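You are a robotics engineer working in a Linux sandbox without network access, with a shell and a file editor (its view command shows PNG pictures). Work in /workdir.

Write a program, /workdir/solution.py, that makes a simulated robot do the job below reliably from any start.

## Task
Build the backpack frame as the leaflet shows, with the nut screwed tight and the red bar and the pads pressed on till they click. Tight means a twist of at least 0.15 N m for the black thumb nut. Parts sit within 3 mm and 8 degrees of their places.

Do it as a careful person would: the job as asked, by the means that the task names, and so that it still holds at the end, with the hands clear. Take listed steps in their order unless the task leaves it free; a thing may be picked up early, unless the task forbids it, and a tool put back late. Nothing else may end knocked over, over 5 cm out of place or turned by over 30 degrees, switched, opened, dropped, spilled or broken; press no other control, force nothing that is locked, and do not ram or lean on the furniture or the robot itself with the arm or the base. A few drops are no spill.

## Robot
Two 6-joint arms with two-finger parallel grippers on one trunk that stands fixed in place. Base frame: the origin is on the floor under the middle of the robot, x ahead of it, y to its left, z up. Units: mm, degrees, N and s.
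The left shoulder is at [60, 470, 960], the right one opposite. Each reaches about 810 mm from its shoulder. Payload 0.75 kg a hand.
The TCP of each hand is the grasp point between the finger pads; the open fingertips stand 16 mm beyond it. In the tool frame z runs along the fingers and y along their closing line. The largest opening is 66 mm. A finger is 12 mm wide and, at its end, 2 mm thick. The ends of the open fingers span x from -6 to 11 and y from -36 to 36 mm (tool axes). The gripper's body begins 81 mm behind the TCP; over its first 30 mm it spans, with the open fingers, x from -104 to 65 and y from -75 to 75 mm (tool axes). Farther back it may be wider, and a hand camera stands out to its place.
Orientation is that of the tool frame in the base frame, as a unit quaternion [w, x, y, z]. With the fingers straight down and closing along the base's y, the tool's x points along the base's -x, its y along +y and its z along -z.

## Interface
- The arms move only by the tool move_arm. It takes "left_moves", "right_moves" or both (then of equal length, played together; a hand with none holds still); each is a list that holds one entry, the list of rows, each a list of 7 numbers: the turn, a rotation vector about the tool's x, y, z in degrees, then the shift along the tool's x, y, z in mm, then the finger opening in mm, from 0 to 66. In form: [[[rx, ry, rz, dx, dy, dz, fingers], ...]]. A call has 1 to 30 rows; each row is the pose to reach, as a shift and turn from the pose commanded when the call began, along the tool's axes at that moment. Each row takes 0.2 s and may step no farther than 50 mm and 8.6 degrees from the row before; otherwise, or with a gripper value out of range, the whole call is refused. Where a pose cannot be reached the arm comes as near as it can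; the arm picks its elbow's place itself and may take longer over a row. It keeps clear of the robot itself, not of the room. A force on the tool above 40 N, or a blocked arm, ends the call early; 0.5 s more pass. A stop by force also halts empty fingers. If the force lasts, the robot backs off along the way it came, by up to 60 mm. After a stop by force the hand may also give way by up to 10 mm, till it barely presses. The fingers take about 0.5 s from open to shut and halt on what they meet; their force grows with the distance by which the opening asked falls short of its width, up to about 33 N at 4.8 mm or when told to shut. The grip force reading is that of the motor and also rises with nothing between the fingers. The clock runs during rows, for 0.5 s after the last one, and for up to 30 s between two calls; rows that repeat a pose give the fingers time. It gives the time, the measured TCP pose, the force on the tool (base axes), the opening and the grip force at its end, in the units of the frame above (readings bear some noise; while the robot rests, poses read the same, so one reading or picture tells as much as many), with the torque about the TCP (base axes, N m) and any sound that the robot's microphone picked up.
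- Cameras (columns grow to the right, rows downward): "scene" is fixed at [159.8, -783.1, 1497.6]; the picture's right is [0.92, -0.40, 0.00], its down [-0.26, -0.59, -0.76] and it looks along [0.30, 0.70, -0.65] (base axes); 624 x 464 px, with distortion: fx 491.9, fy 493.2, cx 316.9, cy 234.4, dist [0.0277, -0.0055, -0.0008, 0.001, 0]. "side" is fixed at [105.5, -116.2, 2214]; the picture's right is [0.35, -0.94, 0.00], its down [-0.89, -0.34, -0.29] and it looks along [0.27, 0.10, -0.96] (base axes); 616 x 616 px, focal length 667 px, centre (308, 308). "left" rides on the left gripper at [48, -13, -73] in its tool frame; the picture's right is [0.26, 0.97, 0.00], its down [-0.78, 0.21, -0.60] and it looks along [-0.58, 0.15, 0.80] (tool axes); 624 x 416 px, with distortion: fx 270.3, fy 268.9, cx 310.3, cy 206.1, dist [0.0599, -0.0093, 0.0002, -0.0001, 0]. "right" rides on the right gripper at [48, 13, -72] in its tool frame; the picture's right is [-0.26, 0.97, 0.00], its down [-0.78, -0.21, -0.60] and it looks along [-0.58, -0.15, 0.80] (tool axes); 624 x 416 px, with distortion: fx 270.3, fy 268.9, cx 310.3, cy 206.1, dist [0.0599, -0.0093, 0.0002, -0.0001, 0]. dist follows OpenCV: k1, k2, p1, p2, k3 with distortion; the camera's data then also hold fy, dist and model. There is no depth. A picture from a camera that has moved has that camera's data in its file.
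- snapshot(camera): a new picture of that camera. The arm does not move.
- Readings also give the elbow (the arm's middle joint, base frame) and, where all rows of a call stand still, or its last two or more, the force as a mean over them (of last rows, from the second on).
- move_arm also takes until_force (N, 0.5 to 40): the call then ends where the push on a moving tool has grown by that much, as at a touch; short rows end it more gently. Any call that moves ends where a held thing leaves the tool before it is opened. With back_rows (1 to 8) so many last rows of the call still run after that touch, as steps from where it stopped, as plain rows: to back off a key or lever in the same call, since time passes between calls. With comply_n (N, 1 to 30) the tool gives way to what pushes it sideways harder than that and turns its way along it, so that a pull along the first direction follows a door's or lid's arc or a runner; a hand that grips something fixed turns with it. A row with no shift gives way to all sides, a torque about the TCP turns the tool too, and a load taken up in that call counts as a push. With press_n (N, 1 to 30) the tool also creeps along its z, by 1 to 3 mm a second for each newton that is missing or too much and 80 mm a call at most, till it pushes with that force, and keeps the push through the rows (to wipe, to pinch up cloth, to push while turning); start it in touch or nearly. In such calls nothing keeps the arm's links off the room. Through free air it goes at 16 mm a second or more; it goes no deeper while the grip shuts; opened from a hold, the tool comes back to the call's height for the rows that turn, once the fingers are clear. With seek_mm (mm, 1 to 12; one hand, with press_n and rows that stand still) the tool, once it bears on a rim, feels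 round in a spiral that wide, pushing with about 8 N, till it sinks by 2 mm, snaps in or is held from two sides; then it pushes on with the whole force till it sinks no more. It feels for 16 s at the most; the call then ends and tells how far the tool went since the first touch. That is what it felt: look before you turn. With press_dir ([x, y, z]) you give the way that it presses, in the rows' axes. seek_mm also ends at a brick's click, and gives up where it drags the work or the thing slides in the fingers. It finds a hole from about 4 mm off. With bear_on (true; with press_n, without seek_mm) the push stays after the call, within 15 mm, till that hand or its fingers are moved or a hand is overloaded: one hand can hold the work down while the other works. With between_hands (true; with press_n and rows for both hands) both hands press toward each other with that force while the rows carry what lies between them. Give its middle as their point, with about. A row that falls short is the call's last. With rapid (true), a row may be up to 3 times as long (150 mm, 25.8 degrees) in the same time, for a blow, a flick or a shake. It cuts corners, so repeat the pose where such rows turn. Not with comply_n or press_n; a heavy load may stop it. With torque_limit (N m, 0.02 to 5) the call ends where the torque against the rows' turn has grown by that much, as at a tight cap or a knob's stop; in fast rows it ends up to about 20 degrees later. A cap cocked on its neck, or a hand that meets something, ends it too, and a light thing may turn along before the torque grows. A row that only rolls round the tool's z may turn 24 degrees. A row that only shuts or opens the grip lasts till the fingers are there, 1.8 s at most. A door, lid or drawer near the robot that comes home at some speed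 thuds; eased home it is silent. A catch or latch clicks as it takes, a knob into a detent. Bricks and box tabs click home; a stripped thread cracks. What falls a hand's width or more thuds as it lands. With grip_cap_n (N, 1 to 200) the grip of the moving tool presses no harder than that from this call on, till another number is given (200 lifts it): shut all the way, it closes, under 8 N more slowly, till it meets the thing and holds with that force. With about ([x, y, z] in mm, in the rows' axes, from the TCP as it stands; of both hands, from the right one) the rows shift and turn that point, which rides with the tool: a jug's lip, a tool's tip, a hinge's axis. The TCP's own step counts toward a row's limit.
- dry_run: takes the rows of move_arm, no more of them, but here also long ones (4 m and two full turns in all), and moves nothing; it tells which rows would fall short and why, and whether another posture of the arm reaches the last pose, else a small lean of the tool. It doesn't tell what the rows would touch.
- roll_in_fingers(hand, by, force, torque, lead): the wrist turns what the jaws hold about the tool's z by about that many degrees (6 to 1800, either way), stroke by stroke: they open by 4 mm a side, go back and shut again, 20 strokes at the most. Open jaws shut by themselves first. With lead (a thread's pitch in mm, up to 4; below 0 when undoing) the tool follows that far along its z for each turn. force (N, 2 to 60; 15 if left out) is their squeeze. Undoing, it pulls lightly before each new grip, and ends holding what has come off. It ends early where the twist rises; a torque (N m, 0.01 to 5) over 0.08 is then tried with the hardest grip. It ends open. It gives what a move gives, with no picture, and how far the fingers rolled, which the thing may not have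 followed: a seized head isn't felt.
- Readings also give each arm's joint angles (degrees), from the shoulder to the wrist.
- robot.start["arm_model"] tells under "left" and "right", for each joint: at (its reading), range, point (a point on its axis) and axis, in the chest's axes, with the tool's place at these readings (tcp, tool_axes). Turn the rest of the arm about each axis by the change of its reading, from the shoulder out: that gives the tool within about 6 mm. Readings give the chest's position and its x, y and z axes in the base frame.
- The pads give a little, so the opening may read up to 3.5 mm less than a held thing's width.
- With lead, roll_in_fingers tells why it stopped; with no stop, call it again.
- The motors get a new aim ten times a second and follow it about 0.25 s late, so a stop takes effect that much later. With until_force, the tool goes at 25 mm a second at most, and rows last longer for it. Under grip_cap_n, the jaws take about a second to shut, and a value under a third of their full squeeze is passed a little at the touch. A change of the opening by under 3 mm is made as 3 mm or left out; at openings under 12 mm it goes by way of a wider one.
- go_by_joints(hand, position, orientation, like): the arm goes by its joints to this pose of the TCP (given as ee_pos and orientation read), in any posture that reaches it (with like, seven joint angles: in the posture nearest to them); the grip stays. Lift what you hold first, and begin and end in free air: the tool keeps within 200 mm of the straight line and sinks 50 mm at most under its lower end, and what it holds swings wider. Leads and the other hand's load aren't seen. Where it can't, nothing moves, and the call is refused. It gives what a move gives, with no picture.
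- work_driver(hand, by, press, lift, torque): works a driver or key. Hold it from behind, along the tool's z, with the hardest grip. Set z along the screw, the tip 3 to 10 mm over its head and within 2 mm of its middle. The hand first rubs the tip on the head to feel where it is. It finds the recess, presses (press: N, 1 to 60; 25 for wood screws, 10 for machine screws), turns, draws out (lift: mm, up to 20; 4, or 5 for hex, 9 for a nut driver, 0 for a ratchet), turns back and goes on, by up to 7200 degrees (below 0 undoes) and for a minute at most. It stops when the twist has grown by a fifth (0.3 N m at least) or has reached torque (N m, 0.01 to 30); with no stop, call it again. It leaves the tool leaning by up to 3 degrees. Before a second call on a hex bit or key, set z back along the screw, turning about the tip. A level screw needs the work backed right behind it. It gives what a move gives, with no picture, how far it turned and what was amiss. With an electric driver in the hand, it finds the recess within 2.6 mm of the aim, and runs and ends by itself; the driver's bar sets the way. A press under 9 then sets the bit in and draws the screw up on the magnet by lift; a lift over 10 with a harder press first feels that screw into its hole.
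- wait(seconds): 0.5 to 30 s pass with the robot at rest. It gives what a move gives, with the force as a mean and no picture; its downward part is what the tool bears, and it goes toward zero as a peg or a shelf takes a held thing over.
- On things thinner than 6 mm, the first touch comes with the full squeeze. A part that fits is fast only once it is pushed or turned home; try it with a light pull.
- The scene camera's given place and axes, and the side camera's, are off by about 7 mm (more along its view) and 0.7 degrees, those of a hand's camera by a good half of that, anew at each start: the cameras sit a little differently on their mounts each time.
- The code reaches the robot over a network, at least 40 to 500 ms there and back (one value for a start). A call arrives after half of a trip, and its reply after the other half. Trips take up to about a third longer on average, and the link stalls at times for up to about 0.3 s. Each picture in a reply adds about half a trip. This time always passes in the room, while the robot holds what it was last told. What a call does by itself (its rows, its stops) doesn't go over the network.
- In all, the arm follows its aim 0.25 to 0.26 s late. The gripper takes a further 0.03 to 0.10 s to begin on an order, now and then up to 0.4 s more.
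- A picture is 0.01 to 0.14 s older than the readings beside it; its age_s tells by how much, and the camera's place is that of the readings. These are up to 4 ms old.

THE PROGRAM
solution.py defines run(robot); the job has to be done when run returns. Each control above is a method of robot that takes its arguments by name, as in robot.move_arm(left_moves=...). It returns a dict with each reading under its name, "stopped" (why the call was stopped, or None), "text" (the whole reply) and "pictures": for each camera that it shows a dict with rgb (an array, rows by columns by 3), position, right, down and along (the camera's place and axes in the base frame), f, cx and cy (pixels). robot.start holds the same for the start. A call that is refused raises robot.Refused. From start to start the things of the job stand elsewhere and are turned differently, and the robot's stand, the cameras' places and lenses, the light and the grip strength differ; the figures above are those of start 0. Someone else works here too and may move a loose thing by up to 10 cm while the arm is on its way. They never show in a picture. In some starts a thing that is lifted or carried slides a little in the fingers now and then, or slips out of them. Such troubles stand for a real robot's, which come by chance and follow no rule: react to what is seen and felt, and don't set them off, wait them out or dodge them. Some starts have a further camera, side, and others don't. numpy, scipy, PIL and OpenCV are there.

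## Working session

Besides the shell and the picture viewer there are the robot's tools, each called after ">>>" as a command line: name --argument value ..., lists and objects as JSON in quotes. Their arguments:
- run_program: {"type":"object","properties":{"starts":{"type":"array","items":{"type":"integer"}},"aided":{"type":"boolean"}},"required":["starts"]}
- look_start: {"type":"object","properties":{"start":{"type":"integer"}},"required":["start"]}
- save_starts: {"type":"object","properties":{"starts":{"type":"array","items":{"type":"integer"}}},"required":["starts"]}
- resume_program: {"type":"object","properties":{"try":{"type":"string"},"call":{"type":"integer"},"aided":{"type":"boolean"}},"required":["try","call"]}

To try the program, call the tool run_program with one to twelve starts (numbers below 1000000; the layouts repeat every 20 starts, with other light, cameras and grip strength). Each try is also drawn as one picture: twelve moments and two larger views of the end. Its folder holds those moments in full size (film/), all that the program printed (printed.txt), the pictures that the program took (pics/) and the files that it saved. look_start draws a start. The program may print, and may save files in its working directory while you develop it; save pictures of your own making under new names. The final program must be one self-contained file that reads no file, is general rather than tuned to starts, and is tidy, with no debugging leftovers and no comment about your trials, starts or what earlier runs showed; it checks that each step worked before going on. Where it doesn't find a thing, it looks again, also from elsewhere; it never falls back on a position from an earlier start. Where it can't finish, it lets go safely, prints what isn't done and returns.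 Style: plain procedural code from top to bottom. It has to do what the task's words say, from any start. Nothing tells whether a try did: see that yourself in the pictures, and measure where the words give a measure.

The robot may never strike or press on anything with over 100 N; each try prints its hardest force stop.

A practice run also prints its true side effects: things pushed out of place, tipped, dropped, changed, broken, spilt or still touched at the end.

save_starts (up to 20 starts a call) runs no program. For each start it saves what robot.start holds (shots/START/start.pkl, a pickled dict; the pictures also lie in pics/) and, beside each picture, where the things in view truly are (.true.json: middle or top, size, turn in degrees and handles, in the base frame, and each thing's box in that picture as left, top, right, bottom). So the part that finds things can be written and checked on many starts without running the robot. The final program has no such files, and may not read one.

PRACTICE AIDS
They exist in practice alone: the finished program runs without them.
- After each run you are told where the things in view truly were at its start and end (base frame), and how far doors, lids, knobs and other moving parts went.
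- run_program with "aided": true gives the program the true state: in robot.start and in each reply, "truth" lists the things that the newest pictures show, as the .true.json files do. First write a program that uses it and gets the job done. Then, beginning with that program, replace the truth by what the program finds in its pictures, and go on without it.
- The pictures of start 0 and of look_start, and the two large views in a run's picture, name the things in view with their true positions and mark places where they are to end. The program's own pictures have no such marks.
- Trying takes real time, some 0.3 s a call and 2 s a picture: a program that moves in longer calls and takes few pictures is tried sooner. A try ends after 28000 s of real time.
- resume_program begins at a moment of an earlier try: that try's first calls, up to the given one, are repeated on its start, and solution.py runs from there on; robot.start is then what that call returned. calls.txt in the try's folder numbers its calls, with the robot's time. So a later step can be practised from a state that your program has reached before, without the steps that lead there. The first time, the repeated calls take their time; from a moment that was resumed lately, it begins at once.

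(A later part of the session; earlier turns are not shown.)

>>> run_program --starts '[243,244,245,246,247,248,251,254,255,256,258,262]' --aided true

```text
start 243: the program ran to its end; ended at 1298 s after 639 calls; force stops 0; side effects: none; picture: runs/067_start243/film.png
truly, at the start (base frame, mm): frame stay middle [594.0, -354.0, 761.0], turned 97.0 degrees; frame stay middle [601.0, -413.0, 761.0], turned 97.0 degrees; teal hip plate middle [598.0, 373.0, 758.0], turned -89.0 degrees; red top bar middle [605.0, 288.0, 756.0], turned -89.0 degrees; black thumb nut middle [496.0, 251.0, 754.0], turned 126.0 degrees; shoulder pad middle [466.0, 373.0, 757.0], turned -89.0 degrees; shoulder pad middle [403.0, 372.0, 757.0], turned -89.0 degrees; lumbar pad middle [420.0, 277.0, 759.0], turned 1.0 degrees; pad board middle [539.0, 327.0, 748.0], turned -89.0 degrees; backpack frame sheet middle [520.0, 30.0, 755.0], turned -90.0 degrees
truly, at the end (base frame, mm): frame stay middle [461.0, 49.0, 749.0], turned 178.0 degrees; frame stay middle [584.0, 44.0, 749.0], turned 178.0 degrees; teal hip plate middle [525.0, 116.0, 759.0], turned -93.0 degrees; red top bar middle [517.0, -87.0, 752.0], turned -92.0 degrees; black thumb nut middle [525.0, 117.0, 768.0], turned -88.0 degrees; shoulder pad middle [492.0, -26.0, 753.0], turned 88.0 degrees; shoulder pad middle [546.0, -28.0, 753.0], turned 88.0 degrees; lumbar pad middle [522.0, 53.0, 755.0], turned 87.0 degrees; pad board middle [539.0, 327.0, 748.0], turned -89.0 degrees; stay board middle [598.0, -384.0, 750.0], turned -83.0 degrees; backpack frame sheet middle [522.0, 35.0, 755.0], turned -92.0 degrees; teal cord lock barrel middle [660.0, -695.0, 764.0], turned -90.0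 degrees
Trying again: the left arm stopped short
The frame is built.

start 244: the program ran to its end; ended at 1230 s after 629 calls; force stops 0; side effects: none; picture: runs/067_start244/film.png
truly, at the start (base frame, mm): frame stay middle [575.0, -406.0, 761.0], turned 115.0 degrees; frame stay middle [601.0, -460.0, 761.0], turned 115.0 degrees; teal hip plate middle [580.0, 300.0, 758.0], turned -90.0 degrees; red top bar middle [585.0, 215.0, 756.0], turned -90.0 degrees; black thumb nut middle [468.0, 193.0, 754.0], turned 90.0 degrees; shoulder pad middle [449.0, 335.0, 757.0], turned 113.0 degrees; shoulder pad middle [355.0, 360.0, 754.0], turned -53.0 degrees; lumbar pad middle [373.0, 142.0, 756.0], turned -175.0 degrees; pad board middle [520.0, 255.0, 748.0], turned -90.0 degrees; backpack frame sheet middle [520.0, -20.0, 755.0], turned -90.0 degrees
truly, at the end (base frame, mm): frame stay middle [451.0, -6.0, 749.0], turned 179.0 degrees; frame stay middle [575.0, -12.0, 749.0], turned 179.0 degrees; teal hip plate middle [515.0, 62.0, 759.0], turned -92.0 degrees; red top bar middle [509.0, -141.0, 752.0], turned -92.0 degrees; black thumb nut middle [515.0, 62.0, 768.0], turned 175.0 degrees; shoulder pad middle [538.0, -82.0, 753.0], turned -92.0 degrees; shoulder pad middle [484.0, -81.0, 753.0], turned 88.0 degrees; lumbar pad middle [513.0, -2.0, 755.0], turned -92.0 degrees; pad board middle [520.0, 255.0, 748.0], turned -90.0 degrees; stay board middle [588.0, -433.0, 750.0], turned -65.0 degrees
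Trying again: the left arm stopped short
The frame is built.

start 245: the program ran to its end; ended at 1068 s after 626 calls; force stops 0; side effects: none; picture: runs/067_start245/film.png
truly, at the start (base frame, mm): frame stay middle [577.0, -287.0, 761.0], turned 105.0 degrees; frame stay middle [593.0, -345.0, 761.0], turned 105.0 degrees; teal hip plate middle [630.0, 400.0, 758.0], turned -90.0 degrees; red top bar middle [635.0, 315.0, 756.0], turned -90.0 degrees; black thumb nut middle [518.0, 293.0, 754.0], turned 90.0 degrees; shoulder pad middle [498.0, 403.0, 757.0], turned -90.0 degrees; shoulder pad middle [428.0, 396.0, 757.0], turned -22.0 degrees; lumbar pad middle [450.0, 308.0, 759.0], turned 0.0 degrees; pad board middle [570.0, 355.0, 748.0], turned -90.0 degrees; backpack frame sheet middle [570.0, 80.0, 755.0], turned -90.0 degrees
truly, at the end (base frame, mm): frame stay middle [501.0, 93.0, 749.0], turned 180.0 degrees; frame stay middle [623.0, 92.0, 749.0], turned 179.0 degrees; teal hip plate middle [562.0, 163.0, 759.0], turned -94.0 degrees; red top bar middle [561.0, -42.0, 752.0], turned -90.0 degrees; black thumb nut middle [562.0, 162.0, 768.0], turned -96.0 degrees; shoulder pad middle [534.0, 19.0, 753.0], turned 90.0 degrees; shoulder pad middle [588.0, 18.0, 753.0], turned 89.0 degrees; lumbar pad middle [562.0, 98.0, 755.0], turned 89.0 degrees; pad board middle [570.0, 355.0, 748.0], turned -90.0 degrees; stay board middle [586.0, -317.0, 750.0], turned -75.0 degrees; backpack frame sheet middle [562.0, 80.0, 755.0], turned -90.0 degrees; teal cord lock barrel middle [710.0, -645.0, 764.0], turned -90.0 degrees
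Trying again: the left arm stopped short
The frame is built.

start 246: the program ran to its end; ended at 1135 s after 562 calls; force stops 0; side effects: none; picture: runs/067_start246/film.png
truly, at the start (base frame, mm): frame stay middle [554.0, -297.0, 761.0], turned 107.0 degrees; frame stay middle [572.0, -354.0, 761.0], turned 107.0 degrees; teal hip plate middle [580.0, 400.0, 758.0], turned -90.0 degrees; red top bar middle [596.0, 326.0, 756.0], turned 77.0 degrees; black thumb nut middle [461.0, 337.0, 754.0], turned -48.0 degrees; shoulder pad middle [448.0, 403.0, 757.0], turned -90.0 degrees; shoulder pad middle [377.0, 370.0, 757.0], turned -23.0 degrees; lumbar pad middle [381.0, 283.0, 759.0], turned 175.0 degrees; backpack frame sheet middle [520.0, 80.0, 755.0], turned -90.0 degrees; pad board middle [520.0, 355.0, 748.0], turned -90.0 degrees
truly, at the end (base frame, mm): frame stay middle [451.0, 89.0, 749.0], turned -179.0 degrees; frame stay middle [574.0, 90.0, 749.0], turned -180.0 degrees; teal hip plate middle [511.0, 160.0, 759.0], turned -90.0 degrees; red top bar middle [513.0, -44.0, 752.0], turned -89.0 degrees; black thumb nut middle [511.0, 160.0, 768.0], turned 100.0 degrees; shoulder pad middle [486.0, 15.0, 753.0], turned 91.0 degrees; shoulder pad middle [540.0, 16.0, 753.0], turned 90.0 degrees; lumbar pad middle [512.0, 96.0, 755.0], turned -89.0 degrees; pad board middle [520.0, 355.0, 748.0], turned -90.0 degrees; stay board middle [563.0, -326.0, 750.0], turned -73.0 degrees; backpack frame sheet middle [512.0, 78.0, 755.0], turned -90.0 degrees; teal cord lock barrel middle [660.0, -645.0, 764.0], turned -90.0 degrees
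The frame is built.

start 247: the program ran to its end; ended at 991 s after 593 calls; force stops 0; side effects: none; picture: runs/067_start247/film.png
truly, at the start (base frame, mm): frame stay middle [484.0, -422.0, 761.0], turned 90.0 degrees; frame stay middle [484.0, -482.0, 761.0], turned 90.0 degrees; teal hip plate middle [530.0, 300.0, 758.0], turned -90.0 degrees; red top bar middle [535.0, 215.0, 756.0], turned -90.0 degrees; black thumb nut middle [418.0, 193.0, 754.0], turned 90.0 degrees; shoulder pad middle [398.0, 303.0, 757.0], turned -90.0 degrees; shoulder pad middle [306.0, 375.0, 749.0], turned 45.0 degrees; lumbar pad middle [350.0, 208.0, 759.0], turned 0.0 degrees; pad board middle [470.0, 255.0, 748.0], turned -90.0 degrees; backpack frame sheet middle [470.0, -20.0, 755.0], turned -90.0 degrees
truly, at the end (base frame, mm): frame stay middle [409.0, -6.0, 749.0], turned 178.0 degrees; frame stay middle [532.0, -12.0, 749.0], turned 177.0 degrees; teal hip plate middle [474.0, 61.0, 759.0], turned -93.0 degrees; red top bar middle [465.0, -143.0, 752.0], turned -92.0 degrees; black thumb nut middle [473.0, 61.0, 768.0], turned -178.0 degrees; shoulder pad middle [494.0, -84.0, 753.0], turned 88.0 degrees; shoulder pad middle [440.0, -82.0, 753.0], turned 87.0 degrees; lumbar pad middle [471.0, -3.0, 755.0], turned 87.0 degrees; stay board middle [484.0, -452.0, 750.0], turned -90.0 degrees; pad board middle [470.0, 255.0, 748.0], turned -90.0 degrees; backpack frame sheet middle [470.0, -21.0, 755.0], turned -92.0 degrees
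Trying again: the bar is not where it was
The frame is built.

start 248: the program ran to its end; ended at 1344 s after 637 calls; force stops 0; side effects: none; picture: runs/067_start248/film.png
truly, at the start (base frame, mm): frame stay middle [557.0, -279.0, 761.0], turned 78.0 degrees; frame stay middle [545.0, -338.0, 761.0], turned 78.0 degrees; teal hip plate middle [630.0, 400.0, 758.0], turned -90.0 degrees; red top bar middle [635.0, 315.0, 756.0], turned -90.0 degrees; black thumb nut middle [518.0, 293.0, 754.0], turned 90.0 degrees; shoulder pad middle [498.0, 403.0, 757.0], turned -90.0 degrees; shoulder pad middle [411.0, 471.0, 753.0], turned 101.0 degrees; lumbar pad middle [427.0, 272.0, 759.0], turned 96.0 degrees; pad board middle [570.0, 355.0, 748.0], turned -90.0 degrees; backpack frame sheet middle [570.0, 80.0, 755.0], turned -90.0 degrees
truly, at the end (base frame, mm): frame stay middle [504.0, 93.0, 749.0], turned 177.0 degrees; frame stay middle [627.0, 86.0, 749.0], turned 176.0 degrees; teal hip plate middle [569.0, 160.0, 759.0], turned -98.0 degrees; red top bar middle [557.0, -43.0, 752.0], turned -93.0 degrees; black thumb nut middle [569.0, 160.0, 768.0], turned -121.0 degrees; shoulder pad middle [588.0, 15.0, 753.0], turned 87.0 degrees; shoulder pad middle [534.0, 18.0, 753.0], turned 87.0 degrees; lumbar pad middle [566.0, 96.0, 755.0], turned 87.0 degrees; stay board middle [551.0, -310.0, 750.0], turned -102.0 degrees; pad board middle [570.0, 355.0, 748.0], turned -90.0 degrees; backpack frame sheet middle [564.0, 78.0, 755.0], turned -93.0 degrees
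The frame is built.

start 251: the program ran to its end; ended at 840 s after 510 calls; force stops 0; side effects: none; picture: runs/067_start251/film.png
truly, at the start (base frame, mm): frame stay middle [475.0, -302.0, 761.0], turned 96.0 degrees; frame stay middle [481.0, -362.0, 761.0], turned 96.0 degrees; teal hip plate middle [530.0, 400.0, 758.0], turned -90.0 degrees; red top bar middle [523.0, 265.0, 756.0], turned 92.0 degrees; black thumb nut middle [454.0, 333.0, 754.0], turned 166.0 degrees; shoulder pad middle [405.0, 391.0, 757.0], turned 93.0 degrees; shoulder pad middle [338.0, 479.0, 749.0], turned -21.0 degrees; lumbar pad middle [332.0, 302.0, 759.0], turned -63.0 degrees; pad board middle [470.0, 355.0, 748.0], turned -90.0 degrees; backpack frame sheet middle [470.0, 80.0, 755.0], turned -90.0 degrees; stay board middle [478.0, -333.0, 750.0], turned -84.0 degrees
truly, at the end (base frame, mm): frame stay middle [402.0, 88.0, 749.0], turned 179.0 degrees; frame stay middle [526.0, 87.0, 749.0], turned 179.0 degrees; teal hip plate middle [465.0, 158.0, 759.0], turned -91.0 degrees; red top bar middle [463.0, -46.0, 752.0], turned -91.0 degrees; black thumb nut middle [465.0, 158.0, 768.0], turned -93.0 degrees; shoulder pad middle [490.0, 14.0, 753.0], turned 89.0 degrees; shoulder pad middle [436.0, 14.0, 753.0], turned -91.0 degrees; lumbar pad middle [464.0, 94.0, 755.0], turned -91.0 degrees; pad board middle [470.0, 355.0, 748.0], turned -90.0 degrees; stay board middle [478.0, -333.0, 750.0], turned -84.0 degrees; backpack frame sheet middle [464.0, 76.0, 755.0], turned -91.0 degrees; teal cord lock barrel middle [610.0, -645.0, 764.0], turned -90.0 degrees; red cord lock barrel middle [670.0, -645.0, 764.0], turned -90.0 degrees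; barrel block middle [670.0, -645.0, 746.0], turned -90.0 degrees
The frame is built.

start 254: the program ran to its end; ended at 1042 s after 506 calls; force stops 0; side effects: none; picture: runs/067_start254/film.png
truly, at the start (base frame, mm): frame stay middle [569.0, -334.0, 761.0], turned 75.0 degrees; frame stay middle [554.0, -392.0, 761.0], turned 75.0 degrees; teal hip plate middle [630.0, 350.0, 758.0], turned -90.0 degrees; red top bar middle [524.0, 283.0, 756.0], turned 92.0 degrees; black thumb nut middle [626.0, 211.0, 752.0], turned 82.0 degrees; shoulder pad middle [498.0, 353.0, 757.0], turned -90.0 degrees; shoulder pad middle [497.0, 432.0, 749.0], turned -15.0 degrees; lumbar pad middle [417.0, 210.0, 757.0], turned -105.0 degrees; backpack frame sheet middle [570.0, 30.0, 755.0], turned -90.0 degrees; pad board middle [570.0, 305.0, 748.0], turned -90.0 degrees; stay board middle [561.0, -364.0, 750.0], turned -105.0 degrees
truly, at the end (base frame, mm): frame stay middle [363.0, 57.0, 761.0], turned 164.0 degrees; frame stay middle [482.0, 25.0, 760.0], turned 164.0 degrees; teal hip plate middle [440.0, 110.0, 776.0], turned -105.0 degrees; red top bar middle [389.0, -86.0, 754.0], turned -104.0 degrees; black thumb nut middle [440.0, 109.0, 788.0], turned -53.0 degrees; shoulder pad middle [498.0, 353.0, 757.0], turned -90.0 degrees; shoulder pad middle [497.0, 432.0, 749.0], turned -15.0 degrees; lumbar pad middle [417.0, 210.0, 757.0], turned -105.0 degrees; stay board middle [562.0, -364.0, 750.0], turned -105.0 degrees; pad board middle [570.0, 305.0, 748.0], turned -90.0 degrees; backpack frame sheet middle [419.0, 31.0, 766.0], turned -105.0 degrees
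Trying again: the nut cannot be fitted as it is held
Trying again: the left arm stopped short
Trying again: the left arm stopped short
Trying again: the sheet is not where it was
Trying again: the sheet is not where it was
Trying again: the sheet is not where it was
Trying again: the sheet is not where it was
Trying again: the sheet is not where it was
Trying again: the sheet is not where it was
Trying again: the sheet is not where it was
Stopped, as a step failed again and again. Not done: nut, stay's last push, stay's last push, lumbar pad, shoulder pad, shoulder pad.

start 255: the program ran to its end; ended at 917 s after 541 calls; force stops 0; side effects: none; picture: runs/067_start255/film.png
truly, at the start (base frame, mm): frame stay middle [551.0, -286.0, 761.0], turned 66.0 degrees; frame stay middle [526.0, -340.0, 761.0], turned 66.0 degrees; teal hip plate middle [588.0, 471.0, 758.0], turned -91.0 degrees; red top bar middle [592.0, 386.0, 756.0], turned -91.0 degrees; black thumb nut middle [507.0, 331.0, 752.0], turned -142.0 degrees; shoulder pad middle [457.0, 475.0, 757.0], turned -91.0 degrees; shoulder pad middle [377.0, 466.0, 757.0], turned 162.0 degrees; lumbar pad middle [407.0, 381.0, 759.0], turned -1.0 degrees; backpack frame sheet middle [520.0, 130.0, 755.0], turned -90.0 degrees; pad board middle [528.0, 427.0, 748.0], turned -91.0 degrees
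truly, at the end (base frame, mm): frame stay middle [458.0, 142.0, 749.0], turned -180.0 degrees; frame stay middle [581.0, 143.0, 749.0], turned -180.0 degrees; teal hip plate middle [519.0, 213.0, 759.0], turned -90.0 degrees; red top bar middle [520.0, 9.0, 752.0], turned -90.0 degrees; black thumb nut middle [519.0, 213.0, 768.0], turned 58.0 degrees; shoulder pad middle [493.0, 68.0, 753.0], turned 90.0 degrees; shoulder pad middle [547.0, 69.0, 753.0], turned 90.0 degrees; lumbar pad middle [519.0, 149.0, 755.0], turned 90.0 degrees; pad board middle [528.0, 427.0, 748.0], turned -91.0 degrees; stay board middle [538.0, -314.0, 750.0], turned -114.0 degrees; backpack frame sheet middle [520.0, 131.0, 755.0], turned -90.0 degrees; teal cord lock barrel middle [660.0, -595.0, 764.0], turned -90.0 degrees; barrel block middle [720.0, -595.0, 746.0], turned -90.0 degrees
The frame is built.

start 256: the program ran to its end; ended at 1278 s after 615 calls; force stops 0; side effects: none; picture: runs/067_start256/film.png
truly, at the start (base frame, mm): frame stay middle [511.0, -371.0, 761.0], turned 83.0 degrees; frame stay middle [504.0, -430.0, 761.0], turned 83.0 degrees; teal hip plate middle [530.0, 350.0, 758.0], turned -90.0 degrees; red top bar middle [535.0, 265.0, 756.0], turned -90.0 degrees; black thumb nut middle [476.0, 219.0, 754.0], turned -75.0 degrees; shoulder pad middle [398.0, 353.0, 757.0], turned -90.0 degrees; shoulder pad middle [303.0, 368.0, 755.0], turned -62.0 degrees; lumbar pad middle [370.0, 244.0, 759.0], turned 17.0 degrees; backpack frame sheet middle [470.0, 30.0, 755.0], turned -90.0 degrees; pad board middle [470.0, 305.0, 748.0], turned -90.0 degrees
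truly, at the end (base frame, mm): frame stay middle [406.0, 47.0, 749.0], turned 177.0 degrees; frame stay middle [529.0, 39.0, 749.0], turned 176.0 degrees; teal hip plate middle [472.0, 113.0, 759.0], turned -98.0 degrees; red top bar middle [459.0, -91.0, 752.0], turned -93.0 degrees; black thumb nut middle [471.0, 113.0, 768.0], turned 82.0 degrees; shoulder pad middle [490.0, -32.0, 753.0], turned 86.0 degrees; shoulder pad middle [436.0, -29.0, 753.0], turned 87.0 degrees; lumbar pad middle [468.0, 49.0, 755.0], turned 86.0 degrees; pad board middle [470.0, 306.0, 748.0], turned -90.0 degrees; stay board middle [508.0, -401.0, 750.0], turned -97.0 degrees; backpack frame sheet middle [466.0, 31.0, 755.0], turned -94.0 degrees; red cord lock barrel middle [670.0, -695.0, 764.0], turned -90.0 degrees
Trying again: the left arm stopped short
Trying again: the left arm stopped short
The frame is built.

start 258: the program ran to its end; ended at 1065 s after 566 calls; force stops 0; side effects: none; picture: runs/067_start258/film.png
truly, at the start (base frame, mm): frame stay middle [491.0, -273.0, 761.0], turned 106.0 degrees; frame stay middle [507.0, -331.0, 761.0], turned 106.0 degrees; teal hip plate middle [580.0, 450.0, 758.0], turned -90.0 degrees; red top bar middle [585.0, 365.0, 756.0], turned -90.0 degrees; black thumb nut middle [471.0, 309.0, 752.0], turned 166.0 degrees; shoulder pad middle [448.0, 453.0, 757.0], turned -90.0 degrees; shoulder pad middle [385.0, 453.0, 757.0], turned -90.0 degrees; lumbar pad middle [382.0, 297.0, 756.0], turned 171.0 degrees; pad board middle [520.0, 405.0, 748.0], turned -90.0 degrees; backpack frame sheet middle [520.0, 130.0, 755.0], turned -90.0 degrees; stay board middle [499.0, -303.0, 750.0], turned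 -74.0 degrees
truly, at the end (base frame, mm): frame stay middle [452.0, 144.0, 749.0], turned 175.0 degrees; frame stay middle [576.0, 134.0, 749.0], turned 175.0 degrees; teal hip plate middle [519.0, 210.0, 759.0], turned -95.0 degrees; red top bar middle [503.0, 6.0, 752.0], turned -95.0 degrees; black thumb nut middle [519.0, 209.0, 768.0], turned -54.0 degrees; shoulder pad middle [535.0, 63.0, 753.0], turned -95.0 degrees; shoulder pad middle [481.0, 68.0, 753.0], turned -94.0 degrees; lumbar pad middle [514.0, 145.0, 755.0], turned -95.0 degrees; pad board middle [520.0, 405.0, 748.0], turned -90.0 degrees; stay board middle [499.0, -303.0, 750.0], turned -74.0 degrees; backpack frame sheet middle [513.0, 127.0, 755.0], turned -94.0 degrees; barrel block middle [720.0, -595.0, 746.0], turned -90.0 degrees
The frame is built.

start 262: the program ran to its end; ended at 984 s after 550 calls; force stops 0; side effects: none; picture: runs/067_start262/film.png
truly, at the start (base frame, mm): frame stay middle [505.0, -365.0, 761.0], turned 89.0 degrees; frame stay middle [504.0, -425.0, 761.0], turned 89.0 degrees; teal hip plate middle [541.0, 363.0, 758.0], turned -94.0 degrees; red top bar middle [541.0, 278.0, 756.0], turned -94.0 degrees; black thumb nut middle [404.0, 279.0, 754.0], turned -3.0 degrees; shoulder pad middle [409.0, 374.0, 757.0], turned -94.0 degrees; shoulder pad middle [346.0, 378.0, 757.0], turned -94.0 degrees; lumbar pad middle [321.0, 258.0, 759.0], turned -106.0 degrees; backpack frame sheet middle [470.0, 30.0, 755.0], turned -90.0 degrees; pad board middle [478.0, 322.0, 748.0], turned -94.0 degrees; stay board middle [504.0, -397.0, 750.0], turned -91.0 degrees
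truly, at the end (base frame, mm): frame stay middle [408.0, 44.0, 749.0], turned -180.0 degrees; frame stay middle [531.0, 45.0, 749.0], turned 180.0 degrees; teal hip plate middle [469.0, 115.0, 759.0], turned -90.0 degrees; red top bar middle [470.0, -89.0, 752.0], turned -90.0 degrees; black thumb nut middle [469.0, 115.0, 768.0], turned 158.0 degrees; shoulder pad middle [497.0, -29.0, 753.0], turned 90.0 degrees; shoulder pad middle [443.0, -29.0, 753.0], turned 90.0 degrees; lumbar pad middle [469.0, 51.0, 755.0], turned -90.0 degrees; stay board middle [504.0, -396.0, 750.0], turned -91.0 degrees; pad board middle [478.0, 322.0, 748.0], turned -94.0 degrees; backpack frame sheet middle [469.0, 33.0, 755.0], turned -90.0 degrees
The frame is built.
```

```bash
cd /workdir; for s in 243 244 245 256; do echo "== $s"; grep -n -B7 -A4 "stopped short" runs/067_start$s/trace.txt | cut -c1-330; done
```

```text
== 243
135-   372 sheet True 198 0.94 [ 0.7 -0.7 -0.0 -0.0  0.0  0.1] -> [ 423.5   64.8  743.1 -146.6] [419, 69, 755]/-146/0
136-   372 seated 35 0.81 [-0.1  0.0 -0.8 -0.0 -0.0  0.0] [-0.6 -0.3  1.6  0.0 -0.0 -0.0] | [487, 114, 769]/-145/0
137-   383 grip miss [ 1.0  2.4  0.2] open 44 lean 0 w 24.5 q5 -121
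138-   398 turned False 0.03 0.05 0.08 0.06 0.04 q5 138 tcp [-79.4  -2.5  36.2]
139-   402 sheet True 195 0.94 [ 1.6 -1.2 -0.2 -0.1  0.0  0.6] -> [ 421.6   64.9  743.0 -146.0] [417, 69, 755]/-146/0
140-   402 seated 35 0.85 [ 0.0  0.1 -1.3  0.0  0.0  0.0] [-0.6 -0.3  0.3  0.0 -0.0  0.0] | [484, 115, 768]/-42/0
141-   < 410 move_arm ['stopped in row 2 (left hand): the held thing left the tool; the commanded pose is now the measured one'] w 24.5 65.9
142:Trying again: the left arm stopped short
143-   417 sheet True 174 0.92 [-3.8 -4.5  0.2 -0.0 -0.0  0.7] -> [ 422.2   70.5  743.0 -145.4] [417, 75, 755]/-145/0
144-   417 seated 37 0.88 [ 0.1 -0.3  0.4  0.0  0.0 -0.0] [-0.6 -0.4  0.7  0.0 -0.0  0.0] | [484, 122, 768]/-42/0
145-   428 grip miss [ 1.0  1.3  0.3] open 44 lean 0 w 24.5 q5 -121
146-   436 turned True 0.03 0.05 0.05 0.15 0.44 q5 -3 tcp [-81.8  -0.5  36.9]
== 244
131-   321 sheet True 211 0.95 [-1.5  0.4 -0.0 -0.0 -0.0 -0.3] -> [393.4 -70.9 743.4 -96.3] [392, -70, 755]/-96/0
132-   321 seated 31 0.83 [-0.2  0.0 -0.9  0.0  0.0  0.0] [-0.7 -0.4  4.7  0.0  0.0  0.0] | [401, 12, 772]/-125/0
133-   330 grip miss [ 0.6  3.0  0.1] open 44 lean 0 w 24.4 q5 -118
134-   334 turned False  q5 139 tcp [-83.6  -2.6  37.5]
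135-   338 sheet True 202 0.95 [-1.2 -0.2  0.2 -0.0 -0.0 -0.1] -> [393.4 -69.6 743.5 -96.3] [392, -68, 755]/-96/0
136-   338 seated 34 0.93 [ 0.1  0.1 -0.9 -0.0 -0.0  0.0] [-0.7 -0.3  3.8  0.0  0.0  0.0] | [401, 13, 771]/-22/0
137-   < 344 move_arm ['stopped in row 2 (left hand): the held thing left the tool; the commanded pose is now the measured one'] w 24.6 66.0
138:Trying again: the left arm stopped short
139-   350 sheet True 165 0.87 [-9.1 -0.0  0.1 -0.0 -0.0  0.3] -> [394.5 -60.5 743.5 -96.1] [393, -59, 755]/-96/0
140-   350 seated 40 0.93 [ 0.2 -0.1 -0.0 -0.0 -0.0 -0.0] [-0.5 -0.4  3.8 -0.0  0.0  0.0] | [402, 22, 771]/-21/0
141-   362 grip miss [ 1.1  2.2  0.3] open 44 lean 0 w 24.6 q5 -118
142-   366 turned False  q5 139 tcp [-82.4  -3.0  37.1]
== 245
115-   283 sheet True 196 0.94 [ 2.9 -1.1  0.3 -0.0 -0.0  0.1] -> [ 445.5  153.9  743.1 -178.0] [448, 153, 755]/-178/0
116-   283 seated 35 0.81 [-0.0 -0.3 -0.2  0.0 -0.0 -0.0] [-0.3 -0.4  6.5  0.1 -0.0 -0.0] | [530, 156, 774]/36/0
117-   293 grip miss [ 1.0  1.0  0.6] open 44 lean 0 w 24.5 q5 -120
118-   297 turned False  q5 140 tcp [-80.2  -0.1  41.0]
119-   301 sheet True 199 0.93 [ 0.8  0.2  0.2 -0.0 -0.0 -0.0] -> [ 444.7  153.7  743.1 -178.0] [447, 153, 755]/-178/0
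120-   301 seated 31 0.81 [-0.0  0.0 -1.1  0.0 -0.0  0.0] [-0.3 -0.4  5.4  0.1 -0.1 -0.0] | [529, 156, 773]/137/0
121-   < 311 move_arm ['stopped in row 2 (left hand): the held thing left the tool; the commanded pose is now the measured one'] w 24.5 66.0
122:Trying again: the left arm stopped short
123-   318 sheet True 180 0.94 [ 2.0 -2.9 -0.0 -0.0 -0.0 -0.2] -> [ 442.8  156.4  743.1 -178.1] [445, 156, 755]/-178/0
124-   318 seated 25 0.77 [-0.0 -0.1 -0.1 -0.0  0.0 -0.0] [-0.3 -0.5  5.3  0.1 -0.0 -0.0] | [527, 158, 773]/136/0
125-   328 grip miss [ 0.8  4.1  0.2] open 44 lean 0 w 24.5 q5 -121
126-   332 turned False  q5 139 tcp [-79.0  -1.8  36.9]
== 256
127-   313 sheet True 197 0.87 [ 0.1 -1.4 -0.0 -0.1 -0.0  0.2] -> [ 414.2   51.3  743.2 -149.9] [420, 52, 755]/-150/0
128-   313 seated 27 0.76 [ 0.1  0.1 -1.2  0.0  0.0  0.0] [-0.4 -0.4  2.5  0.1 -0.0  0.0] | [491, 93, 770]/-43/0
129-   324 grip miss [ 1.7  3.4  0.5] open 44 lean 0 w 24.5 q5 -118
130-   328 turned False  q5 139 tcp [-79.9  -2.2  35.5]
131-   332 sheet True 194 0.86 [-1.0 -0.5  0.1 -0.0 -0.0 -0.2] -> [ 414.9   52.1  743.2 -150.0] [421, 52, 755]/-150/0
132-   332 seated 29 0.78 [ 0.1 -0.1 -0.7  0.0  0.0 -0.0] [-0.4 -0.5  1.8  0.1 -0.0  0.0] | [492, 93, 769]/60/0
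133-   < 340 move_arm ['stopped in row 2 (left hand): the held thing left the tool; the commanded pose is now the measured one'] w 24.5 66.0
134:Trying again: the left arm stopped short
135-   347 sheet True 180 0.88 [-4.4 -4.9  0.1 -0.0 -0.0  0.1] -> [ 416.3   58.3  743.2 -149.9] [422, 59, 755]/-150/0
136-   347 seated 33 0.80 [-0.2 -0.2  0.0  0.0  0.0 -0.0] [-0.5 -0.6  1.8  0.1 -0.0  0.0] | [494, 100, 769]/58/0
137-   355 grip miss [ 0.9  2.3  0.4] open 44 lean 0 w 24.5 q5 -118
138-   370 turned False 0.07 0.04 0.09 0.05 0.02 q5 140 tcp [-80.5  -1.5  36.2]
139-   374 sheet True 197 0.87 [-0.4 -1.0  0.3 -0.1 -0.0 -0.3] -> [ 416.3   59.1  743.2 -150.2] [423, 59, 755]/-150/0
140-   374 seated 30 0.80 [ 0.0  0.2 -0.7  0.0  0.0  0.0] [-0.5 -0.4  1.1  0.2 -0.0  0.0] | [494, 100, 768]/159/0
141-   383 grip miss [ 0.4  0.1  0.1] open 44 lean 0 w 24.1 q5 -118
142-   392 turned True 0.07 0.05 0.07 0.15 0.31 q5 20 tcp [-82.1   1.9  38.7]
143-   396 sheet True 203 0.87 [ 0.1 -0.2  0.1 -0.0 -0.0  0.1] -> [ 416.2   59.3  743.2 -150.0] [422, 60, 755]/-150/0
144-   396 seated 29 0.82 [ 0.0  0.0 -0.8  0.0  0.0 -0.0] [-0.4 -0.4  0.4  0.2 -0.0  0.0] | [494, 100, 768]/26/0
145-   < 407 move_arm ['stopped in row 2 (left hand): the held thing left the tool; the commanded pose is now the measured one'] w 24.5 66.0
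146:Trying again: the left arm stopped short
147-   414 sheet True 174 0.89 [-5.4 -4.5 -0.0 -0.0  0.0 -0.5] -> [ 418.6   65.5  743.2 -150.5] [424, 66, 755]/-151/0
148-   414 seated 32 0.83 [-0.1 -0.2  0.1  0.0  0.0 -0.0] [-0.5 -0.6  0.4  0.2 -0.0  0.0] | [496, 106, 768]/26/0
149-   426 grip miss [ 1.2  2.8  0.4] open 44 lean 0 w 24.5 q5 -118
150-   429 turned True 0.02 0.00 -0.04 0.05 0.29 q5 -100 tcp [-85.0  -3.1  36.1]
```

```bash
cd /workdir && sed -n '/==== nut/,$p' runs/067_start254/trace.txt | cut -c1-260 | head -90
```

```text
==== nut
checkpoint job4 248 t 491.1
   251 again nut 14 0.33 [ 0.3  1.4 -0.3 -1.7 -4.2  0.0] 2.7 [ 622.1  217.9  746.2]/0.0/35.9 | [627, 211, 752]/81/36
   261 grip miss [ 0.4  0.0  0.3] open 41 lean 17 w 23.6 q5 -154
   263 held True 32 0.85 [ 0.8  0.1  1.0  0.3 -1.4  0.0] X [-2.4  0.1 16.8] [31.3 -0.3] w 23.6 | [628, 211, 807]/81/36
   266 release [-184.8   79.8    5.4]/-152.8/37.0
  laid down nut [ 536.0  182.0  739.7]/105.0/0.0
Trying again: the nut cannot be fitted as it is held
   271 again nut 38 0.97 [-0.7 -5.2  0.6 -0.2 28.3  0.0] 5.5 [ 540.5  185.0  740.6]/105.0/0.8 | [546, 182, 746]/64/0
   273 again nut 36 0.93 [-2.5  0.7  1.4 -0.6 26.4 -0.0] 0.8 [ 539.9  184.6  740.9]/105.0/0.7 | [546, 182, 746]/64/0
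   278 grip miss [ 0.4 -0.6  0.4] open 41 lean 0 w 23.6 q5 10
   280 held True 36 0.92 [ 0.2 -0.0 -1.7 -0.3  1.4 -0.0] X [ 1.3 -0.0 21.5] [-0.8  0.3] w 23.6 | [546, 181, 795]/63/0
   282 sheet True 126 0.93 [-0.1 -0.1  0.2 -0.0 -0.0 -0.0] -> [ 420.3   17.9  742.8 -102.2] [424, 16, 755]/-103/0
   282 held True 35 0.90 [ 0.0 -0.0  0.0  0.1 -0.4  0.0] X [ 1.3 -0.0 21.4] [-0.4  0.2] w 23.6 | [442, 95, 799]/6/0
      off [  0.6   0.7  30.4   0.0   0.1   0.0]
   286 sheet True 28 1.00 [ 0.2 -0.4 -0.1 -0.0 -0.0  0.0] -> [ 420.0   17.9  742.8 -102.2] [424, 16, 755]/-103/0
   286 held True 27 0.76 [-0.4 -0.1  0.3 -0.1  1.8 -0.0] X [ 1.7 -0.1 21.1] [-2.2  0.3] w 23.6 | [442, 96, 784]/-176/0
      off [-0.7 -1.0 15.6 -0.4  2.3 -0.0]
   296 lowered [-0.1  0.6  7.4 -0.2  2.4 -0.0] F [-6.3  6.2  6.0] q5 -123
   297 sheet True 28 1.00 [-0.3 -0.6 -0.1 -0.0  0.0  0.2] -> [ 419.6   18.3  742.8 -102.0] [423, 16, 755]/-103/0
   297 held True 28 0.86 [ 0.0 -0.1  0.1 -0.1 -0.4 -0.0] X [ 1.6 -0.2 21.0] [-1.8  0.4] w 23.6 | [441, 96, 775]/-176/0
      off [  0.3   0.1   7.6  -3.1  -0.4 177.5]
   301 turned False  q5 139 tcp [-81.5  -0.8  46.5]
   305 sheet True 169 0.93 [ 0.5  0.4  0.1 -0.0 -0.0 -0.0] -> [ 420.0   17.8  742.8 -102.1] [423, 16, 755]/-103/0
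   305 seated 38 0.86 [-0.4 -0.0 -0.8 -0.0 -0.0  0.0] [-0.3 -0.0  6.8 -0.0 -0.0  0.0] | [441, 96, 775]/-80/0
   312 grip miss [ 0.5  2.0  0.2] open 44 lean 0 w 24.4 q5 -123
   316 turned False  q5 139 tcp [-82.2  -1.9  40.4]
   320 sheet True 164 0.93 [ 0.1  0.6  0.1  0.0 -0.1 -0.1] -> [ 420.6   17.7  742.8 -102.1] [423, 16, 755]/-103/0
   320 seated 35 0.83 [-0.3 -0.3 -0.5  0.0 -0.0 -0.0] [-0.4 -0.2  6.3  0.0 -0.0  0.0] | [441, 96, 774]/18/0
   < 328 move_arm ['stopped in row 2 (left hand): the held thing left the tool; the commanded pose is now the measured one'] w 24.4 65.6
Trying again: the left arm stopped short
   335 sheet True 143 0.87 [-8.6 -3.3  0.0 -0.0 -0.0 -1.5] -> [ 419.2   26.8  742.8 -103.6] [422, 25, 755]/-104/0
   335 seated 39 0.91 [ 0.1 -0.2 -0.1 -0.0 -0.0 -0.0] [-0.4 -0.4  6.2  0.0 -0.0 -0.0] | [442, 104, 774]/16/0
   344 grip miss [ 1.5  0.5  0.3] open 44 lean 0 w 24.4 q5 -123
   348 turned False  q5 139 tcp [-81.6  -4.1  41.5]
   352 sheet True 175 0.93 [ 0.0 -0.9  0.1 -0.1  0.0  0.4] -> [ 418.5   26.8  742.8 -103.3] [422, 25, 755]/-104/0
   352 seated 36 0.87 [-0.1  0.1 -0.7  0.0  0.0  0.0] [-0.4 -0.3  5.6  0.0 -0.0  0.0] | [442, 104, 773]/113/0
   364 grip miss [ 1.2  1.1  0.2] open 44 lean 0 w 23.6 q5 -124
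   368 turned False  q5 139 tcp [-81.9  -2.1  39.9]
   372 sheet True 167 0.93 [ 0.2 -0.5  0.1 -0.1  0.0  0.1] -> [ 418.1   26.5  742.9 -103.1] [421, 25, 755]/-104/0
   372 seated 38 0.91 [ 0.0  0.1 -1.3 -0.0  0.0  0.0] [-0.4 -0.2  4.3  0.0 -0.0  0.0] | [441, 104, 772]/-150/0
   381 grip miss [ 0.8  1.6  0.3] open 44 lean 0 w 24.4 q5 -123
   385 turned False  q5 139 tcp [-81.5  -2.2  38.6]
   389 sheet True 174 0.94 [ 0.1 -0.6 -0.1 -0.0  0.0  0.1] -> [ 417.6   26.5  742.9 -103.0] [421, 25, 755]/-104/0
   389 seated 37 0.89 [-0.1  0.0 -1.1  0.0  0.0  0.0] [-0.5 -0.2  3.3  0.0 -0.0  0.0] | [440, 104, 771]/-52/0
   < 395 move_arm ['stopped in row 2 (left hand): the held thing left the tool; the commanded pose is now the measured one'] w 24.4 65.6
Trying again: the left arm stopped short
   402 sheet False 38 0.22 [-0.3 -2.1 -0.0  0.0  0.0 -0.4] -> [ 417.6   26.5  742.9 -103.0] [419, 31, 766]/-105/4
Trying again: the sheet is not where it was
  search sheet
   405 sheet False 63 0.37 [-5.8 -3.4  0.1  0.0 -0.0 -0.3] -> [ 417.6   26.5  742.9 -103.0] [419, 31, 766]/-105/4
   407 sheet False 85 0.53 [-4.8  1.4  0.1  0.0 -0.0 -3.5] -> [ 417.6   26.5  742.9 -103.0] [419, 31, 766]/-105/4
   409 sheet False 79 0.43 [-6.1 -2.0  0.2  0.0 -0.0 -0.6] -> [ 417.6   26.5  742.9 -103.0] [419, 31, 766]/-105/4
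   411 sheet False 73 0.57 [-8.2 -1.4  0.2  0.0  0.0 -0.8] -> [ 417.6   26.5  742.9 -103.0] [419, 31, 766]/-105/4
   413 sheet False 62 0.41 [-7.2 -2.1  0.0  0.0  0.0 -1.9] -> [ 417.6   26.5  742.9 -103.0] [419, 31, 766]/-105/4
   415 sheet True 66 0.62 [-14.0   1.5   0.0   0.0   0.0  -2.7] -> [ 422.2   39.8  742.9 -105.7] [419, 31, 766]/-105/4
   419 sheet False 46 0.29 [16.6  1.7  0.0  0.0 -0.0 -2.6] -> [ 422.2   39.8  742.9 -105.7] [419, 31, 766]/-105/4
Trying again: the sheet is not where it was
  search sheet
   422 sheet False 80 0.45 [ 7.2  0.9  0.1  0.0 -0.0 -1.0] -> [ 422.2   39.8  742.9 -105.7] [419, 31, 766]/-105/4
   424 sheet False 74 0.46 [ 0.4  0.4  0.2  0.0 -0.0 -0.7] -> [ 422.2   39.8  742.9 -105.7] [419, 31, 766]/-105/4
   426 sheet False 89 0.45 [ 8.2 -3.1  0.1  0.0 -0.0  2.1] -> [ 422.2   39.8  742.9 -105.7] [419, 31, 766]/-105/4
   428 sheet False 72 0.50 [ 6.1 -2.2  0.2  0.0 -0.0  2.0] -> [ 422.2   39.8  742.9 -105.7] [419, 31, 766]/-105/4
   430 sheet False 77 0.47 [ 7.3 -3.0  0.0 -0.0  0.0  0.9] -> [ 422.2   39.8  742.9 -105.7] [419, 31, 766]/-105/4
   432 sheet True 68 0.63 [ 0.7  0.4  0.1  0.0 -0.0 -0.0] -> [ 422.2   39.3  742.9 -105.7] [419, 31, 766]/-105/4
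   436 sheet False 43 0.26 [16.2  1.8  0.0  0.0 -0.0 -2.8] -> [ 422.2   39.3  742.9 -105.7] [419, 31, 766]/-105/4
Trying again: the sheet is not where it was
  search sheet
   439 sheet False 82 0.44 [ 5.6 -0.1  0.1  0.0 -0.0 -0.9] -> [ 422.2   39.3  742.9 -105.7] [419, 31, 766]/-105/4
   441 sheet False 78 0.49 [-0.1  0.1  0.2  0.0 -0.0 -0.7] -> [ 422.2   39.3  742.9 -105.7] [419, 31, 766]/-105/4
   443 sheet False 95 0.48 [ 8.0 -3.3  0.1  0.0 -0.0  2.1] -> [ 422.2   39.3  742.9 -105.7] [419, 31, 766]/-105/4
   445 sheet False 74 0.52 [ 6.1 -2.4  0.2  0.0 -0.0  2.0] -> [ 422.2   39.3  742.9 -105.7] [419, 31, 766]/-105/4
   447 sheet False 77 0.47 [ 0.8 -2.9  0.1  0.0  0.0  0.9] -> [ 422.2   39.3  742.9 -105.7] [419, 31, 766]/-105/4
   449 sheet True 65 0.61 [ 0.2  0.2  0.1  0.0 -0.0  0.0] -> [ 422.3   39.2  742.9 -105.7] [419, 31, 766]/-105/4
   453 sheet False 45 0.29 [15.3  1.3  0.0  0.0 -0.0 -2.8] -> [ 422.3   39.2  742.9 -105.7] [419, 31, 766]/-105/4
Trying again: the sheet is not where it was
  search sheet
   456 sheet False 83 0.45 [ 6.2  0.4  0.1  0.0 -0.0 -1.1] -> [ 422.3   39.2  742.9 -105.7] [419, 31, 766]/-105/4
   458 sheet False 74 0.46 [ 0.3  1.0  0.2  0.0 -0.0 -0.7] -> [ 422.3   39.2  742.9 -105.7] [419, 31, 766]/-105/4
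   460 sheet False 93 0.48 [ 7.6 -3.4  0.1  0.0 -0.0  2.0] -> [ 422.3   39.2  742.9 -105.7] [419, 31, 766]/-105/4
   462 sheet False 77 0.54 [ 5.5 -2.4  0.1  0.0  0.0  2.0] -> [ 422.3   39.2  742.9 -105.7] [419, 31, 766]/-105/4
   464 sheet False 79 0.47 [ 7.4 -3.2  0.1 -0.0  0.0  0.9] -> [ 422.3   39.2  742.9 -105.7] [419, 31, 766]/-105/4
   466 sheet True 68 0.63 [ 0.3  0.3  0.1  0.0 -0.0  0.1] -> [ 422.3   39.0  742.9 -105.6] [419, 31, 766]/-105/4
   470 sheet False 42 0.26 [17.2  2.8  0.2  0.0 -0.0 -2.7] -> [ 422.3   39.0  742.9 -105.6] [419, 31, 766]/-105/4
Trying again: the sheet is not where it was
  search sheet
   473 sheet False 82 0.44 [ 6.9 -4.5  0.1  0.0 -0.0  2.3] -> [ 422.3   39.0  742.9 -105.6] [419, 31, 766]/-105/4
   475 sheet False 77 0.48 [ 0.1 -0.1  0.2  0.0 -0.0 -0.8] -> [ 422.3   39.0  742.9 -105.6] [419, 31, 766]/-105/4
   477 sheet False 90 0.46 [ 7.2 -3.7  0.1  0.0 -0.0  2.0] -> [ 422.3   39.0  742.9 -105.6] [419, 31, 766]/-105/4
   479 sheet False 74 0.52 [ 5.4 -3.1  0.1  0.0  0.0  1.9] -> [ 422.3   39.0  742.9 -105.6] [419, 31, 766]/-105/4
```

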